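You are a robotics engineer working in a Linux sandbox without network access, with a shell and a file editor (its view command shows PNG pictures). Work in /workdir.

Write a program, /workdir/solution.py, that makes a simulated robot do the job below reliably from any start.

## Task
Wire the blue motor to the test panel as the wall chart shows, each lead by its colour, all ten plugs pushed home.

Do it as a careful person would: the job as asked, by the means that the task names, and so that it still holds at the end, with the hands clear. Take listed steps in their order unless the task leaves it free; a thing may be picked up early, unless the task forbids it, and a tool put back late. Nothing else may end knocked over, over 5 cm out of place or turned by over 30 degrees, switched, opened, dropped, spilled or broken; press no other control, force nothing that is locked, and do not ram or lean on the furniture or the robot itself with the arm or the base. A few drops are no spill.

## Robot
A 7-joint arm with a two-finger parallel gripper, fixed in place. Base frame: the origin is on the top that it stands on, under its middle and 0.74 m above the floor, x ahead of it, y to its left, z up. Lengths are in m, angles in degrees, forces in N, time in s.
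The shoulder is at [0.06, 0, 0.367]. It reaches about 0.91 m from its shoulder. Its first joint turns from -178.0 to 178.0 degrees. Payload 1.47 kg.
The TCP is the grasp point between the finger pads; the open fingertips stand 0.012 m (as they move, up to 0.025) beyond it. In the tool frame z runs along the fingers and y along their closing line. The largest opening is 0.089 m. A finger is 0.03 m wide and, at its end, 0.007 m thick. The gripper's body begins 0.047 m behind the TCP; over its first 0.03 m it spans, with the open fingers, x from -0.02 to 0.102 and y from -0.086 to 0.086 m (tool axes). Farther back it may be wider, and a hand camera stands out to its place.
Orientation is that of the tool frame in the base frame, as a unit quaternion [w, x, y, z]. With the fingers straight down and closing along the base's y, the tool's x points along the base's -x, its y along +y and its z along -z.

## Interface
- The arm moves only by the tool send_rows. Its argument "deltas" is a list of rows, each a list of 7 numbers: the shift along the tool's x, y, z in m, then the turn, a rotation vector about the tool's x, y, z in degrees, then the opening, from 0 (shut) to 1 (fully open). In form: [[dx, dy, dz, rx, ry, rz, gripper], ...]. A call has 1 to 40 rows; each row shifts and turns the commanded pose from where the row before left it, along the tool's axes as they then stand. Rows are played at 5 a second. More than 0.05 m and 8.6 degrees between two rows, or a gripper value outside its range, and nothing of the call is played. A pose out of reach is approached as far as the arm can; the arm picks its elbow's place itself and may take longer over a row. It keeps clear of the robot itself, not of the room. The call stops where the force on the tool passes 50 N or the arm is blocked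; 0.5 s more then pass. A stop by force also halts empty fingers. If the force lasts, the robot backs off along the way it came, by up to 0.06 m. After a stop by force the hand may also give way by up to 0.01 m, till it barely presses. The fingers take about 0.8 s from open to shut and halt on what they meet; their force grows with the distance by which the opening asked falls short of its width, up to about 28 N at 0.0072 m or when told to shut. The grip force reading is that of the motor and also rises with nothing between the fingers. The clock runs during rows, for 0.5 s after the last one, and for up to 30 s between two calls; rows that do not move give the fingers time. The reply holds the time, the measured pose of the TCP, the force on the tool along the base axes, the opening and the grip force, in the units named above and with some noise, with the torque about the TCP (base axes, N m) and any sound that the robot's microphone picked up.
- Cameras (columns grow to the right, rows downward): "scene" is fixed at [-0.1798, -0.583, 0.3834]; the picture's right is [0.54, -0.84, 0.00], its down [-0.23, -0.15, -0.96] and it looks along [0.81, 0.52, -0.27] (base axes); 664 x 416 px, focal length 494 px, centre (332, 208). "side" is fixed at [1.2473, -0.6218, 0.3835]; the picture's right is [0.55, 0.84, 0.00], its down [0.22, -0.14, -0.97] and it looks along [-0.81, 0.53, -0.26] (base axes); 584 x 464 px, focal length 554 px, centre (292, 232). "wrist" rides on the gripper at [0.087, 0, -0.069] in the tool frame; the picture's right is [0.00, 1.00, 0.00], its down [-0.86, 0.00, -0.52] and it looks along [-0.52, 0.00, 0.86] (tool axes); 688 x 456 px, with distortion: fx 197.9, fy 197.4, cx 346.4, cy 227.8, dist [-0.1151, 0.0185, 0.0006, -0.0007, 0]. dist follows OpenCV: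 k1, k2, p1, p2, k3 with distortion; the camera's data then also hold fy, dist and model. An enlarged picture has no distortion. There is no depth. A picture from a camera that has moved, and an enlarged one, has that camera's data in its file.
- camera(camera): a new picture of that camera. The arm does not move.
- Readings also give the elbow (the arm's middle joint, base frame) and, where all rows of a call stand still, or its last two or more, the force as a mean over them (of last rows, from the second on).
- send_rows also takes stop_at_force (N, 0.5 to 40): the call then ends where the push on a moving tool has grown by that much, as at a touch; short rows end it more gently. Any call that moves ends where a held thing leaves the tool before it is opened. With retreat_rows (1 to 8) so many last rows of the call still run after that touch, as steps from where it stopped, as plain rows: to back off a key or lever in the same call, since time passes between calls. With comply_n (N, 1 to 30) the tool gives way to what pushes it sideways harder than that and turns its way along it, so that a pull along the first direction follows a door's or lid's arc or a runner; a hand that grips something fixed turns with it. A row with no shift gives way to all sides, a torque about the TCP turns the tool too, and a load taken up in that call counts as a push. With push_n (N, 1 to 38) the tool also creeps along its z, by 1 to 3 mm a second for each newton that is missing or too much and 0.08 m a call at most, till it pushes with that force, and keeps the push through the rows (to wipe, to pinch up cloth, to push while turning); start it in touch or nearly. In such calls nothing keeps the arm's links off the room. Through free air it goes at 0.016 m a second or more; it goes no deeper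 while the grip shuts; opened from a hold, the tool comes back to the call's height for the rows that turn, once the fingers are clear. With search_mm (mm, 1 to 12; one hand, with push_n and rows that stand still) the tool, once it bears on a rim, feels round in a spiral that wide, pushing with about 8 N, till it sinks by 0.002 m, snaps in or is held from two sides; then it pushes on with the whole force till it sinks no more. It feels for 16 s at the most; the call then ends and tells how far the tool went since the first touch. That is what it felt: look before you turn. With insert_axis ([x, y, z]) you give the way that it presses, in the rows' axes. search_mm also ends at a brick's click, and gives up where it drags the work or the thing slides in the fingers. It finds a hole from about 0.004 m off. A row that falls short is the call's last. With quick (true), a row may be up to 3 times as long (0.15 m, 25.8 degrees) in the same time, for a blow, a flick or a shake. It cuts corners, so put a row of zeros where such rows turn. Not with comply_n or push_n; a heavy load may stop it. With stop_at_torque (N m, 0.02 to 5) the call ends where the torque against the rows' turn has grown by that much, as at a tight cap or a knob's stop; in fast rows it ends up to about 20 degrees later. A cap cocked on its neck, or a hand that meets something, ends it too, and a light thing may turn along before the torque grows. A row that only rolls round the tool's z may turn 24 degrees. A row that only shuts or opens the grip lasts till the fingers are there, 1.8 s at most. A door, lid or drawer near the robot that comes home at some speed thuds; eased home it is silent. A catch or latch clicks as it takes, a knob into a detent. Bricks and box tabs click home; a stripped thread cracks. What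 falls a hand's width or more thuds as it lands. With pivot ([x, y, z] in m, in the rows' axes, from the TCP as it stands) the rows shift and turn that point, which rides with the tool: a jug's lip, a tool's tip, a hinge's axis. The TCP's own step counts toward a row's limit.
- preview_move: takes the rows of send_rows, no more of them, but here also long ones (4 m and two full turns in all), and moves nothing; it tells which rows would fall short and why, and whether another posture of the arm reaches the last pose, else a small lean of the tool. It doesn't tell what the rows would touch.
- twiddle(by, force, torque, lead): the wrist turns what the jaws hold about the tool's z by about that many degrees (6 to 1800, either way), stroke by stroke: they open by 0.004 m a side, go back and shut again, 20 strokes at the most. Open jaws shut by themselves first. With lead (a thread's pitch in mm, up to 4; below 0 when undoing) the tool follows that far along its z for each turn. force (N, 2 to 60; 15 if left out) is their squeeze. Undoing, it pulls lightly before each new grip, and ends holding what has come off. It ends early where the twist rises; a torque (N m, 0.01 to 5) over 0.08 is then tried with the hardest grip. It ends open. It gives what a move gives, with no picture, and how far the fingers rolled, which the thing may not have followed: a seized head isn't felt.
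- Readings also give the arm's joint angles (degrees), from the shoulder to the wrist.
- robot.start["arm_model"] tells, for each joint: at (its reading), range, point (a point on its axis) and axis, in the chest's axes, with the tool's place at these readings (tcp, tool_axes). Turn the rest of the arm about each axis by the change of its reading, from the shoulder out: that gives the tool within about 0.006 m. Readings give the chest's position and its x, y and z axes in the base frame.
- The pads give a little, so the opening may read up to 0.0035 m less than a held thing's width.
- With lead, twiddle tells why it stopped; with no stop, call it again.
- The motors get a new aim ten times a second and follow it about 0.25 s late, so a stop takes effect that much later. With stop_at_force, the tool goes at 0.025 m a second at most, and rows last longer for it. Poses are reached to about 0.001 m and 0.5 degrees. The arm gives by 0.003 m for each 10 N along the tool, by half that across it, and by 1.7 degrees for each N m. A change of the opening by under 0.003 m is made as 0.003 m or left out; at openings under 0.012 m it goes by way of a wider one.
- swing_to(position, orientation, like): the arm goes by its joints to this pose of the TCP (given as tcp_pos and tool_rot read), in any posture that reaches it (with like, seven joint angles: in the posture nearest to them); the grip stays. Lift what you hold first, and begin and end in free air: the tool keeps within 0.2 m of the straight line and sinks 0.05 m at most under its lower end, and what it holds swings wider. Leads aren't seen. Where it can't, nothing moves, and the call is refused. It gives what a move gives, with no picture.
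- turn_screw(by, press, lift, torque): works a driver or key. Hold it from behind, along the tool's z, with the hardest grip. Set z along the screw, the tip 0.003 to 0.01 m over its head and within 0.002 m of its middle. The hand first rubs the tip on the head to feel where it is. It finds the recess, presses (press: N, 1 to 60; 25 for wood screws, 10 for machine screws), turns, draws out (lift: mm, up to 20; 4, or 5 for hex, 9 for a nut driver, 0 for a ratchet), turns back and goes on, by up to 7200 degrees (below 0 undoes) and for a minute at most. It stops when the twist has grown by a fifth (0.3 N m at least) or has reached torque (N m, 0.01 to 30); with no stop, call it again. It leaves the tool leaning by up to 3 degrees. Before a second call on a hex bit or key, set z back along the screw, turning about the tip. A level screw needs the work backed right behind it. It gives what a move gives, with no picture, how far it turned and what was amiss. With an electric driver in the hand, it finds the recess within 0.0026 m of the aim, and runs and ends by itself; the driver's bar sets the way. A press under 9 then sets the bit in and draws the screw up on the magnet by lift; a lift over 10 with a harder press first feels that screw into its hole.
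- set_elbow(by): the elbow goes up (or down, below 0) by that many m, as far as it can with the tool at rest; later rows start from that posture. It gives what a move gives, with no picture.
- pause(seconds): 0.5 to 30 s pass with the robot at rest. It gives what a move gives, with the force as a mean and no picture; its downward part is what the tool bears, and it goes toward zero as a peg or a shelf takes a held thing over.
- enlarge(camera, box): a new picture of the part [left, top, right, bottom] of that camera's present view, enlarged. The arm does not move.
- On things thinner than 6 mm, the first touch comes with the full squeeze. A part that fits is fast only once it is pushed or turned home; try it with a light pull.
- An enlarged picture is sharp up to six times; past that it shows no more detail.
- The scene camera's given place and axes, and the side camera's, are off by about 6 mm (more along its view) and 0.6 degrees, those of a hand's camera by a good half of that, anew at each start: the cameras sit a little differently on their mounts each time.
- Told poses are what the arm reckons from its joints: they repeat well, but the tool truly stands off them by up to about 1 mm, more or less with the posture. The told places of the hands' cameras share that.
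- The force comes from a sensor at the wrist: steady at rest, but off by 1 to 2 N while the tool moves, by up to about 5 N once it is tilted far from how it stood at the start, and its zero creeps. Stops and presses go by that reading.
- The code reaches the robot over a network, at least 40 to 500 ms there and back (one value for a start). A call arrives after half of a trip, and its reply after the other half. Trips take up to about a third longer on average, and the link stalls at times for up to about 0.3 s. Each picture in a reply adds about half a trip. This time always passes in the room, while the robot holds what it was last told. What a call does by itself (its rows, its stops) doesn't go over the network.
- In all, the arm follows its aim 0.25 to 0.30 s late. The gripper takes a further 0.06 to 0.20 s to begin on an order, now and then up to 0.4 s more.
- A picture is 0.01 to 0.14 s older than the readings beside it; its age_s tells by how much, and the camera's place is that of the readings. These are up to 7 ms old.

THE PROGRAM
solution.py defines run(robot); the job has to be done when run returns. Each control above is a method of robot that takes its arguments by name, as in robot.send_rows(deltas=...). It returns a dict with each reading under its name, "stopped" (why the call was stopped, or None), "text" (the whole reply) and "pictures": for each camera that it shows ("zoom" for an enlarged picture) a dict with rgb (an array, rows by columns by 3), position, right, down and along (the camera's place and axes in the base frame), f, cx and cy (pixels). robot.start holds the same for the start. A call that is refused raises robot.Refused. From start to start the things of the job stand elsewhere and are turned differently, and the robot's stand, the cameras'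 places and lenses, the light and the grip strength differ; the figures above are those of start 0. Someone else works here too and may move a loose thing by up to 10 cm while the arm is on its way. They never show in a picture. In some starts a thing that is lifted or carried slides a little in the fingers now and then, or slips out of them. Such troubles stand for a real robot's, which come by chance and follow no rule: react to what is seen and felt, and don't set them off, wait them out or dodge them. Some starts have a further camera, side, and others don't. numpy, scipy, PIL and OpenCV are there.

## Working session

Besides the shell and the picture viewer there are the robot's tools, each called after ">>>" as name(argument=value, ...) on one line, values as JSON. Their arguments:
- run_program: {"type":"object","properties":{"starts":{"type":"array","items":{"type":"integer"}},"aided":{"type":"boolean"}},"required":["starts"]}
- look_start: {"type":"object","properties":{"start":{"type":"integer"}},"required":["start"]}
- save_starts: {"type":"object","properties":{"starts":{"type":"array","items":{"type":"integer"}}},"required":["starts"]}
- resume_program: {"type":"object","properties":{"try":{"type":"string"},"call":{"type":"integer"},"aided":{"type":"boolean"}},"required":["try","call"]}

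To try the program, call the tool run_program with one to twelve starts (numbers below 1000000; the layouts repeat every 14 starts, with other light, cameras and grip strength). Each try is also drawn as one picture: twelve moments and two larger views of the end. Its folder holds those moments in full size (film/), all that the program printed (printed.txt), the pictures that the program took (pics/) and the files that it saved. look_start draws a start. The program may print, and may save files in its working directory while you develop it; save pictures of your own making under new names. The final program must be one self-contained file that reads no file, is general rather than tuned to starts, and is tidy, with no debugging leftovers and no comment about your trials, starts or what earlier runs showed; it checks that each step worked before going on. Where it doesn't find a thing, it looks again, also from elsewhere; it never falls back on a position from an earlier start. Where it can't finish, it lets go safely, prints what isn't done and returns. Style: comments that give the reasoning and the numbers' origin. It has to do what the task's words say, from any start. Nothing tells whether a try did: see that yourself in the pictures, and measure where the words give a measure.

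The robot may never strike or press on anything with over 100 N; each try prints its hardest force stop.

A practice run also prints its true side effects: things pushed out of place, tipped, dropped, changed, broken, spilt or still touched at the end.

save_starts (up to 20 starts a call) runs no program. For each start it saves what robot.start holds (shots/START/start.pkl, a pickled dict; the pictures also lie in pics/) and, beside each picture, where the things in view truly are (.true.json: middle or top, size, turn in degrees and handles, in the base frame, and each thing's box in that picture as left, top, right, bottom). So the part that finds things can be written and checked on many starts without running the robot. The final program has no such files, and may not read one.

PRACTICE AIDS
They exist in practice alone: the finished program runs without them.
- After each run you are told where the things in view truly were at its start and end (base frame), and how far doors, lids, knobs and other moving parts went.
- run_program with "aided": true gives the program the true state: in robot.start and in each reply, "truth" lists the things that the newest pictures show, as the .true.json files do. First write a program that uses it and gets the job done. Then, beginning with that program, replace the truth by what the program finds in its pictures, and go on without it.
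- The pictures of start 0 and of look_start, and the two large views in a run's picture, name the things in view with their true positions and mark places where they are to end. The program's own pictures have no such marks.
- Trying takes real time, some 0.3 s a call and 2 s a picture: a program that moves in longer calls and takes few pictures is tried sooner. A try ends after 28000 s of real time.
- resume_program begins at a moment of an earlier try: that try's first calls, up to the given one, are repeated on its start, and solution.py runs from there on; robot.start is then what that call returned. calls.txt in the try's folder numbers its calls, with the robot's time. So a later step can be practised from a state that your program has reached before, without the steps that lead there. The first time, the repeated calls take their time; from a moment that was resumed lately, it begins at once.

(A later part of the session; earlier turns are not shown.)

View /workdir/v/a.png

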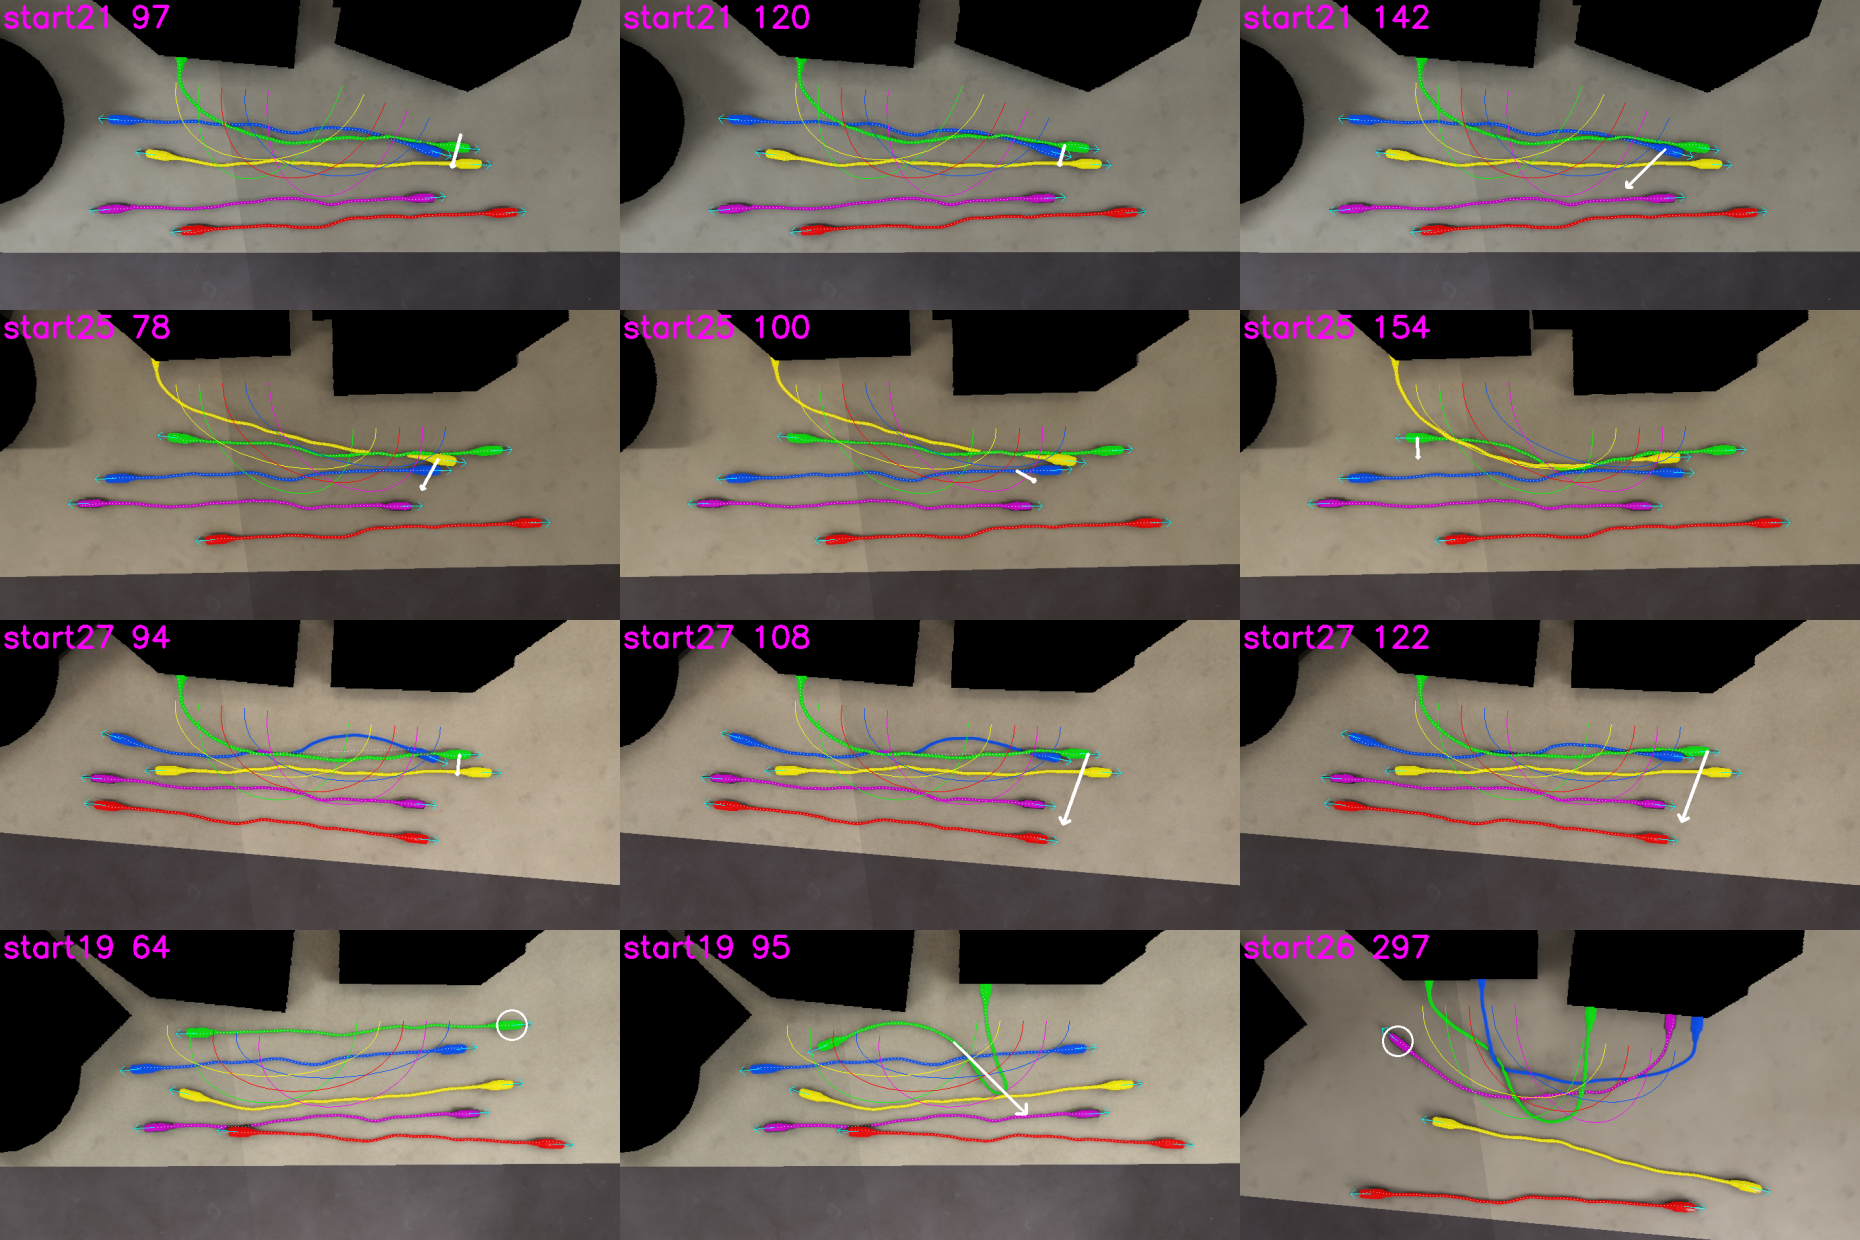

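```bash
cd /workdir && wc -l src/*.py && cat dev/build.sh && cat dev/e41.py
```

```text
    80 src/00_head.py
   110 src/10_picture.py
    63 src/20_bench.py
   269 src/30_arm.py
   193 src/40_devices.py
   114 src/50_chart.py
   239 src/60_leads.py
   513 src/70_plans.py
   447 src/80_job.py
    17 src/90_run.py
  2045 total
#!/bin/bash
# builds dev/lib.py (all of src) and solution.py (src + optional extra files)
cd /workdir; cat src/*.py > dev/lib.py; cat src/*.py "$@" > solution.py; python3 -m py_compile solution.py && rm -rf __pycache__
def run(robot):
    job = Job(robot); arm=job.arm
    job.locate_bench(); job.read_wiring(job.locate_devices())
    job.leads=[l for l in job.leads if l.colour=='red']
    job.wire()
```

```bash
cd /workdir && cat src/00_head.py src/10_picture.py src/20_bench.py src/30_arm.py
```

```text
"""Wire the blue motor to the test panel as the wall chart shows.

Plan: find the bench in the first pictures; find both rows of sockets with the hand camera, which
also calibrates that camera; read the chart; then, plug by plug, map the leads from above, take a
plug, carry it to its socket and push it in until it snaps. A plug that lies badly is first pulled
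to a better place by its cable. Lengths are in m, angles in radians, forces in N.
"""
import contextlib
import functools
import itertools
from dataclasses import dataclass, field, replace

import cv2
import numpy as np
from scipy import ndimage
from scipy.optimize import least_squares, linear_sum_assignment, minimize
from scipy.sparse.csgraph import connected_components, dijkstra
from scipy.spatial import ConvexHull, cKDTree
from scipy.spatial.transform import Rotation
from scipy.special import expit

UP = np.array([0.0, 0.0, 1.0])
DEG = np.pi / 180
COLOURS = ("red", "green", "blue", "yellow", "black")

# Sizes of the parts, measured in enlarged pictures. A plug is a pin, an eight-sided body and a
# tapered boot; its place is its middle, 0.030 m behind the pin's tip.
PLUG_RADIUS = 0.0065
PLUG_TIP, PLUG_FRONT, PLUG_REAR, PLUG_END = 0.030, 0.012, -0.018, -0.030
CABLE_RADIUS = 0.0022
SOCKET_HEIGHT = 0.062
SOCKET_PITCH = 0.0344
RING_RADIUS = 0.0085         # the dark ring printed round each socket
DEVICE_TOP = 0.14

# The robot's own base plate, which overhangs the bench (ranges of x, y and z), and its round foot.
BASE_PLATE = ((-0.15, 0.140), (-0.130, 0.217), (0.070, 0.102))
FOOT_RADIUS = 0.128
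ARM_BASE = ((-0.01, 0.13), (-0.07, 0.07), (0.10, 0.44))
SHOULDER = np.array([0.06, 0.0, 0.367])


class Trouble(Exception):
    """A step did not work; the message says which."""


def wrap(angle):
    return (angle + np.pi) % (2 * np.pi) - np.pi


def heading(yaw):
    return np.stack([np.cos(yaw), np.sin(yaw), np.zeros_like(yaw)], axis=-1)


def yaw_of(vector):
    return np.arctan2(vector[..., 1], vector[..., 0])


def at_height(point, z):
    return np.array([point[0], point[1], z], float)


def unit(vectors):
    return vectors / np.maximum(np.linalg.norm(vectors, axis=-1, keepdims=True), 1e-9)


def turn(rotation_vector):
    return cv2.Rodrigues(np.asarray(rotation_vector, float))[0]


def tool_axes(yaw, lean, bank=0.0):
    """The tool pointing down with its -x (the side away from the hand camera) towards yaw, and its
    fingertips swung that way by lean. A held plug's pin then points towards yaw, and bank tips the
    hand to the right about that pin."""
    ahead = heading(yaw)
    z = ahead * np.sin(lean) - UP * np.cos(lean)
    x = -ahead * np.cos(lean) - UP * np.sin(lean)
    return turn(ahead * bank) @ np.column_stack([x, np.cross(z, x), z])


# ------------------------------------------------------------------------------------- pictures

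class Picture:
    """A picture and its camera. mount corrects the told camera: a shift and a turn in its axes."""

    def __init__(self, data, mount=None):
        self.data = data
        self.rgb = data["rgb"]
        self.height, self.width = self.rgb.shape[:2]
        self.focal = np.array([data["f"], data.get("fy", data["f"])], float)
        self.centre = np.array([data["cx"], data["cy"]], float)
        self.dist = np.array(data["dist"], float) if data.get("dist") is not None else None
        self.position = np.array(data["position"], float)
        self.axes = np.column_stack([data["right"], data["down"], data["along"]]).astype(float)
        if mount is not None:
            self.position = self.position + self.axes @ mount[:3]
            self.axes = self.axes @ turn(mount[3:])
        self.hidden = np.zeros((self.height, self.width), np.uint8)   # where the hand is in the way

    def project(self, points):
        """Pixels of points; those behind the camera land far outside the picture."""
        local = (np.asarray(points, float) - self.position) @ self.axes
        depth = local[..., 2:]
        xy = np.where(depth > 1e-3, local[..., :2] / np.maximum(depth, 1e-3), 20.0)
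        if self.dist is not None:
            k1, k2, p1, p2, k3 = self.dist
            x, y = xy[..., 0], xy[..., 1]
            r2 = x * x + y * y
            k = 1 + r2 * (k1 + r2 * (k2 + r2 * k3))
            xy = np.stack([x * k + 2 * p1 * x * y + p2 * (r2 + 2 * x * x),
                           y * k + p1 * (r2 + 2 * y * y) + 2 * p2 * x * y], -1)
        return xy * self.focal + self.centre

    def rays(self, pixels):
        xy = (np.asarray(pixels, float).reshape(-1, 2) - self.centre) / self.focal
        if self.dist is not None:
            xy = cv2.undistortPointsIter(xy[:, None], np.eye(3), self.dist, None, None,
                                         (cv2.TERM_CRITERIA_COUNT, 30, 0))[:, 0]
        return np.column_stack([xy, np.ones(len(xy))]) @ self.axes.T

    def on_plane(self, pixels, point, normal):
        """Where the pixels' rays meet a plane; NaN where they run away from it."""
        rays = self.rays(pixels)
        reach = (np.asarray(point) - self.position) @ normal / (rays @ normal + 1e-12)
        return self.position + rays * np.where(reach > 0, reach, np.nan)[:, None]

    def at_level(self, pixels, z):
        return self.on_plane(pixels, z * UP, UP)

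    def sample(self, points):
        """The colours seen at a grid of points, and which of them are in view."""
        pixels = np.clip(self.project(points), -1e4, 1e4).astype(np.float32)
        colours = cv2.remap(self.rgb.astype(np.float32), pixels, None, cv2.INTER_LINEAR)
        seen = cv2.remap(1 - self.hidden, pixels, None, cv2.INTER_NEAREST) > 0
        seen &= (pixels[..., 0] > 1) & (pixels[..., 0] < self.width - 2)
        seen &= (pixels[..., 1] > 1) & (pixels[..., 1] < self.height - 2)
        return colours, seen

    def outline(self, corners):
        """The mask of a convex solid given by its corners. What lies behind the camera is cut off."""
        depth = (corners - self.position) @ self.axes[:, 2] - 0.02
        cuts = [corners[i] + (corners[j] - corners[i]) * depth[i] / (depth[i] - depth[j])
                for i in np.flatnonzero(depth > 0) for j in np.flatnonzero(depth <= 0)]
        mask = np.zeros((self.height, self.width), np.uint8)
        if np.any(depth > 0):
            pixels = self.project(np.array([*corners[depth > 0], *cuts])).astype(np.float32)
            frame = np.array([(0, 0), (self.width, 0), (self.width, self.height), (0, self.height)], np.float32)
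            area, part = cv2.intersectConvexConvex(cv2.convexHull(pixels), frame)
            if area > 0:
                cv2.fillConvexPoly(mask, np.round(part).astype(np.int32), 1)
        return mask


def grid(origin, first, second, first_range, second_range, step):
    """Points of a plane: the columns run along first, the rows along second."""
    a = np.arange(first_range[0], first_range[1] + step / 2, step)
    b = np.arange(second_range[0], second_range[1] + step / 2, step)
    return origin + a[None, :, None] * first + b[:, None, None] * second


def box_corners(ranges):
    return np.array(list(itertools.product(*ranges)), float)


def disc(diameter):
    size = int(diameter) // 2 * 2 + 1
    return cv2.getStructuringElement(cv2.MORPH_ELLIPSE, (size, size))


def largest_part(mask):
    count, labels, stats, _ = cv2.connectedComponentsWithStats(mask.astype(np.uint8))
    return labels == 1 + np.argmax(stats[1:, cv2.CC_STAT_AREA]) if count > 1 else labels > 0


def parts_over(mask, area):
    _, labels, stats, _ = cv2.connectedComponentsWithStats(mask)
    return (mask > 0) & (stats[:, cv2.CC_STAT_AREA] > area)[labels]


def log_colour(rgb, floor=10):
    """In logarithms a colour cast or a shadow is a constant to subtract; the floor keeps the
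    grain of dark pixels from passing for colour."""
    return np.log(np.asarray(rgb, np.float32) + floor)


def warmth(logs):
    """Yellow against blue: the bench top has more of it than anything else of its size."""
    return (logs[..., 0] + logs[..., 1]) / 2 - logs[..., 2]


# ------------------------------------------------------------------------------------ the bench

@dataclass
class Bench:
    """The work's frame: centre lies among the leads; seen by someone who faces the wall, inward
    runs to the wall and along to the right."""
    centre: np.ndarray
    yaw: float

    @property
    def inward(self):
        return heading(self.yaw)

    @property
    def along(self):
        return heading(self.yaw - np.pi / 2)

    def point(self, along, inward, z):
        return at_height(self.centre + along * self.along + inward * self.inward, z)


def find_bench(picture):
    """A rough Bench from an overview, or None: the leads are thin coloured lines on the warm bench
    top and lie along it, and the big blue motor stands on the wall's side of them."""
    ground = log_colour(cv2.medianBlur(picture.rgb, 21))
    contrast = log_colour(cv2.GaussianBlur(picture.rgb, (0, 0), 0.7)) - ground
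    warm = warmth(ground)
    bench_warmth = np.percentile(warm, 96)
    top = largest_part(warm > bench_warmth - 0.12)
    top = cv2.erode(cv2.morphologyEx(top.astype(np.uint8), cv2.MORPH_CLOSE, disc(15)), disc(5)) > 0
    leads = []
    for channel, least in ((0, 0.30), (1, 0.14), (2, 0.25)):
        others = np.delete(contrast, channel, axis=2).max(axis=2)
        rows, columns = np.nonzero(top & (contrast[..., channel] - others > least))
        if len(rows) < 25:
            continue
        points = picture.at_level(np.column_stack([columns, rows]), CABLE_RADIUS)
        points = points[np.linalg.norm(points, axis=1) < 1.05]
        # One point for each 0.01 m, so that the end nearer to the camera weighs no more.
        cells = np.unique(np.round(points / 0.01), axis=0) * 0.01
        if len(cells) >= 15:
            cells = cells[np.linalg.norm(cells - np.median(cells, axis=0), axis=1) < 0.33]
        if len(cells) >= 15:
            leads.append(cells)
    if len(leads) < 2:
        return None
    centre = np.mean([cells.mean(axis=0) for cells in leads], axis=0)
    spread = sum(np.cov(cells[:, :2].T) for cells in leads)
    sizes, directions = np.linalg.eigh(spread)
    if sizes[1] < 0.08 ** 2 * len(leads) or sizes[0] > 0.25 * sizes[1]:
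        return None
    rows, columns = np.nonzero((warm < bench_warmth - 0.62) & (ground[..., 1] > ground[..., 0] + 0.15))
    if len(rows) < 100:
        return None
    motor = picture.at_level(np.column_stack([columns, rows]), 0.09)
    motor = motor[np.linalg.norm(motor - centre, axis=1) < 0.45]
    if len(motor) < 100:
        return None
    inward = np.append(directions[:, 0], 0.0)
    inward *= np.sign((np.median(motor, axis=0) - centre) @ inward)
    return Bench(at_height(centre, 0.0), yaw_of(inward))


# -------------------------------------------------------------------------------------- the arm

FULL_GAP = 0.0889


def tip_reach(gap):
    """How far the fingertips stand beyond the TCP: the linkage swings them out as it shuts."""
    return float(np.interp(gap, [0.0, 0.013, 0.027, 0.05, FULL_GAP], [0.0255, 0.0254, 0.025, 0.0225, 0.012]))


def hand_boxes(gap):
    """The hand as boxes in tool axes, measured in side views: fingers, linkages, body, the block
    on its back, and the camera with its stalk."""
    half, tip = gap / 2, tip_reach(gap)
    boxes = [((-0.022, 0.034), (-0.050, 0.050), (-0.077, -0.047)),
             ((-0.045, 0.034), (-0.050, 0.050), (-0.200, -0.077)),
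             ((-0.063, -0.030), (-0.022, 0.022), (-0.127, -0.085)),
             ((0.066, 0.106), (-0.016, 0.016), (-0.105, -0.062)),
             ((0.034, 0.080), (-0.008, 0.008), (-0.135, -0.090))]
    for side in (-1, 1):
        boxes += [((-0.015, 0.015), (side * half, side * (half + 0.0075)), (tip - 0.017, tip)),
                  ((-0.015, 0.015), (side * half, side * (half + 0.010)), (tip - 0.050, tip - 0.015)),
                  ((-0.015, 0.015), (side * half, side * (half + 0.028)), (tip - 0.066, tip - 0.046)),
                  ((-0.015, 0.015), (side * half, side * (half + 0.054)), (-0.085, tip - 0.055))]
    return boxes


@dataclass
class Pose:
    """A pose of the tool as in tool_axes. The yaw is not wrapped: it tells which way round the
    wrist has to turn to get there."""
    position: np.ndarray
    yaw: float
    lean: float
    bank: float = 0.0

    @property
    def axes(self):
        return tool_axes(self.yaw, self.lean, self.bank)

    @property
    def roll(self):
        """About the last joint's angle, which is 0 with the camera facing away from the robot."""
        return yaw_of(self.position - SHOULDER) - self.yaw + np.pi

    def shifted(self, shift):
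        return replace(self, position=self.position + shift)

    def at_height(self, z):
        return replace(self, position=at_height(self.position, z))

    def turned(self, swing):
        """Turned by a small rotation vector, less its part about a held plug's pin."""
        return replace(self, yaw=self.yaw + swing @ UP, lean=self.lean + swing @ heading(self.yaw - np.pi / 2))

    def rolled_near(self, roll=0.0):
        """The same pose, reached with the last joint as near as can be to roll."""
        return replace(self, yaw=self.yaw + self.roll - roll - wrap(self.roll - roll))

    def towards(self, other, part):
        return Pose(*(mine + part * (its - mine) for mine, its in zip(vars(self).values(), vars(other).values())))

    def steps_to(self, other, length, angle):
        """The poses on the straight way to another, at most length and angle apart."""
        swing = np.linalg.norm([other.yaw - self.yaw, other.lean - self.lean, other.bank - self.bank])
        count = int(np.ceil(max(np.linalg.norm(other.position - self.position) / length, swing / angle, 1) - 1e-6))
        return [self.towards(other, (i + 1) / count) for i in range(count)]


def path_through(poses, length, angle):
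    return [pose for before, after in zip(poses, poses[1:]) for pose in before.steps_to(after, length, angle)]


class Kinematics:
    """The arm's joints as robot.start tells them. Left to itself the arm swings its elbow far out,
    into the wall, when a joint runs out of travel; so poses are only used if a posture with the
    elbow near its upright plane has room in every joint."""
    LOWEST = np.radians([-165, -100, -60, 35, -140, -60, -169])
    HIGHEST = np.radians([165, 100, 60, 178, 140, 150, 169])

    def __init__(self, start, position, axes):
        model, chest = start["arm_model"], np.array(start["chest axes"], float)
        self.home = np.radians(model["at"])
        self.points = np.array(model["point"]) @ chest + start["chest position"]
        self.directions = np.array(model["axis"]) @ chest
        self.directions /= np.linalg.norm(self.directions, axis=1, keepdims=True)
        self.tool = position, axes

    def forward(self, joints):
        """The tool's place and axes, and a point and the direction of each joint's axis."""
        rotation, shift, points, directions = np.eye(3), np.zeros(3), [], []
        for point, direction, angle in zip(self.points, self.directions, joints - self.home):
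            points.append(rotation @ point + shift)
            directions.append(rotation @ direction)
            step = turn(direction * angle)
            shift = shift + rotation @ (point - step @ point)
            rotation = rotation @ step
        return rotation @ self.tool[0] + shift, rotation @ self.tool[1], np.array(points), np.array(directions)

    def posture(self, pose):
        """Joint angles for a pose, or None. The third joint is only used to spare the last."""
        for swivel in (0.0, 20 * DEG, 35 * DEG):
            joints = self._solve(pose, swivel * -np.sign(pose.roll))
            if joints is not None and np.all((joints > self.LOWEST) & (joints < self.HIGHEST)):
                return joints
            if joints is None or abs(joints[6]) < self.HIGHEST[6]:
                return None
        return None

    def _solve(self, pose, swivel):
        free, axes = [0, 1, 3, 4, 5, 6], pose.axes
        joints = np.array([yaw_of(pose.position - SHOULDER) - swivel / 2, 0.4, swivel, 2.0, 0.0, 0.7, pose.roll])
        for _ in range(40):
            position, now, points, directions = self.forward(joints)
            # Turns are weighed as if they moved a point 0.3 m away.
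            error = np.r_[pose.position - position, 0.3 * cv2.Rodrigues(axes @ now.T)[0].ravel()]
            if np.linalg.norm(error) < 3e-4:
                return joints
            slope = np.r_[np.cross(directions, position - points).T, 0.3 * directions.T][:, free]
            step = slope.T @ np.linalg.solve(slope @ slope.T + 1e-4 * np.eye(6), error)
            joints[free] += step * min(1.0, 0.4 / np.abs(step).max())
        return None


class Arm:
    """Moves by absolute poses, and looks. Rows count from the commanded pose, so that is kept."""

    def __init__(self, robot):
        self.robot = robot
        self.reply = robot.start
        self.snaps = 0
        self.kinematics = Kinematics(robot.start, self.position, self.axes)
        self.pose = Pose(self.position, yaw_of(-self.axes[:, 0]), 0.0).rolled_near(self.joints[6])
        self.commanded = self.position, self.axes
        self.asked_gap = FULL_GAP
        self.mount = np.zeros(6)
        self.lens = dict(robot.start["pictures"]["wrist"])
        camera = Picture(self.lens)
        self.camera_place = (camera.position - self.position) @ self.axes
        self.camera_axes = self.axes.T @ camera.axes

    @property
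    def position(self):
        return np.array(self.reply["tcp_pos"], float)

    @property
    def axes(self):
        w, x, y, z = self.reply["tool_rot"]
        return Rotation.from_quat([x, y, z, w]).as_matrix()

    @property
    def joints(self):
        return np.radians(self.reply["joint angles"])

    @property
    def force(self):
        return np.array(self.reply["force"], float)

    @property
    def load(self):
        """The force on the tool, and the torque about the TCP."""
        return np.array([self.reply["force"], self.reply["torque"]], float)

    @property
    def gap(self):
        return float(self.reply["finger_gap"])

    def _send(self, rows, **options):
        """Plays rows, and counts the snaps that the microphone picks up."""
        self.reply = self.robot.send_rows(deltas=rows, **options)
        self.snaps += any("heard" in line and "snap" in line for line in self.reply["text"].splitlines())

    def move(self, *poses, step=0.04, guard=None):
        """Goes straight through the poses, step per row at most. With guard, a push of that many N
        stops it. Returns whether it got there."""
        path = path_through([self.pose, *poses], step, 7.5 * DEG)
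        for first in range(0, len(path), 40):
            piece, rows = path[first:first + 40], []
            position, axes = self.commanded
            for pose in piece:
                turned = np.degrees(cv2.Rodrigues(axes.T @ pose.axes)[0].ravel())
                rows.append([*map(float, (pose.position - position) @ axes), *map(float, turned),
                             self.asked_gap / FULL_GAP])
                position, axes = pose.position, pose.axes
            self._send(rows, **({} if guard is None else {"stop_at_force": guard}))
            if self.reply["stopped"] or "out of reach" in self.reply["text"]:
                self._start_afresh([self.pose, *piece])
                return False
            self.pose, self.commanded = piece[-1], (position, axes)
        return True

    def _start_afresh(self, path):
        """After a stop the commanded pose is the measured one, or beside it on the path."""
        nearest = min(path_through(path, 0.0005, 0.3 * DEG), key=lambda pose: np.linalg.norm(pose.position - self.position)
                      + 0.1 * np.linalg.norm(pose.axes - self.axes))
        if "on the row's line" in str(self.reply["stopped"]):
            self.pose, self.commanded = nearest, (nearest.position, nearest.axes)
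        else:
            self.pose, self.commanded = replace(nearest, position=self.position), (self.position, self.axes)

    def relax(self, preload):
        """Takes the strain out of the arm, but for a shift of preload."""
        swing = cv2.Rodrigues(self.axes @ self.pose.axes.T)[0].ravel()
        self.move(replace(self.pose.turned(swing), position=self.position + preload))

    def settle(self, pose, tolerance, step=0.01, guard=None):
        """Goes to a pose and takes out what friction in the joints leaves over, up to 1 mm."""
        aim = pose
        for _ in range(4):
            if not self.move(aim, step=step, guard=guard):
                return False
            error = pose.position - self.position
            if np.linalg.norm(error) < tolerance:
                break
            aim = aim.shifted(0.7 * error)
        return True

    def swing(self, pose):
        """Goes by the joints, high over the bench, which also brings the elbow back to its place."""
        joints = self.kinematics.posture(pose)
        if joints is None:
            raise Trouble("a pose is out of reach")
        x, y, z, w = Rotation.from_matrix(pose.axes).as_quat()
        try:
            self.reply = self.robot.swing_to(position=pose.position.tolist(), orientation=[w, x, y, z],
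                                             like=np.degrees(joints).tolist())
        except self.robot.Refused:
            # Its planner finds no way; at this height the straight one is free.
            if not self.move(pose):
                raise Trouble("the arm was stopped on its way") from None
            return
        if self.reply["stopped"]:
            self._start_afresh([self.pose, pose])
            raise Trouble("the arm was stopped on its way")
        self.pose, self.commanded = pose, (pose.position, pose.axes)

    def travel(self, pose):
        """Swings to a pose. A wrist that turns much while the arm is bent over throws the hand
        wide, so then the tool first goes there upright and only turns once it is there."""
        if abs(pose.roll - self.pose.roll) > 100 * DEG and np.linalg.norm(pose.position - self.position) > 0.15:
            upright = Pose(pose.position, pose.yaw + pose.roll - np.clip(self.pose.roll, -2.6, 2.6), 0.0)
            if self.kinematics.posture(upright) is not None:
                self.swing(upright)
        self.swing(pose)

    def grip(self, gap):
        self.asked_gap = gap
        self._send([[0, 0, 0, 0, 0, 0, gap / FULL_GAP]])

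    def pose_for_camera(self, place, yaw, lean):
        return Pose(place - tool_axes(yaw, lean) @ self.camera_place, yaw, lean).rolled_near()

    def look(self, points):
        """An enlarged picture from the hand camera that takes in the points."""
        axes = self.axes @ self.camera_axes
        whole = Picture({**self.lens, "position": self.position + self.axes @ self.camera_place,
                         "right": axes[:, 0], "down": axes[:, 1], "along": axes[:, 2]}, self.mount)
        size = np.array([whole.width, whole.height])
        pixels = np.clip(whole.project(points), 0, size)
        # Past six times an enlargement shows nothing more.
        half = np.maximum(np.ptp(pixels, axis=0), size / 6) / 2
        middle = np.clip((pixels.min(axis=0) + pixels.max(axis=0)) / 2, half, size - half)
        box = [int(value) for value in (*(middle - half), *(middle + half))]
        picture = Picture(self.robot.enlarge(camera="wrist", box=box)["pictures"]["zoom"], self.mount)
        for ranges in hand_boxes(self.gap)[:1] + hand_boxes(self.gap)[5:]:
            picture.hidden |= picture.outline(self.position + box_corners(ranges) @ self.axes.T)
        return picture
```

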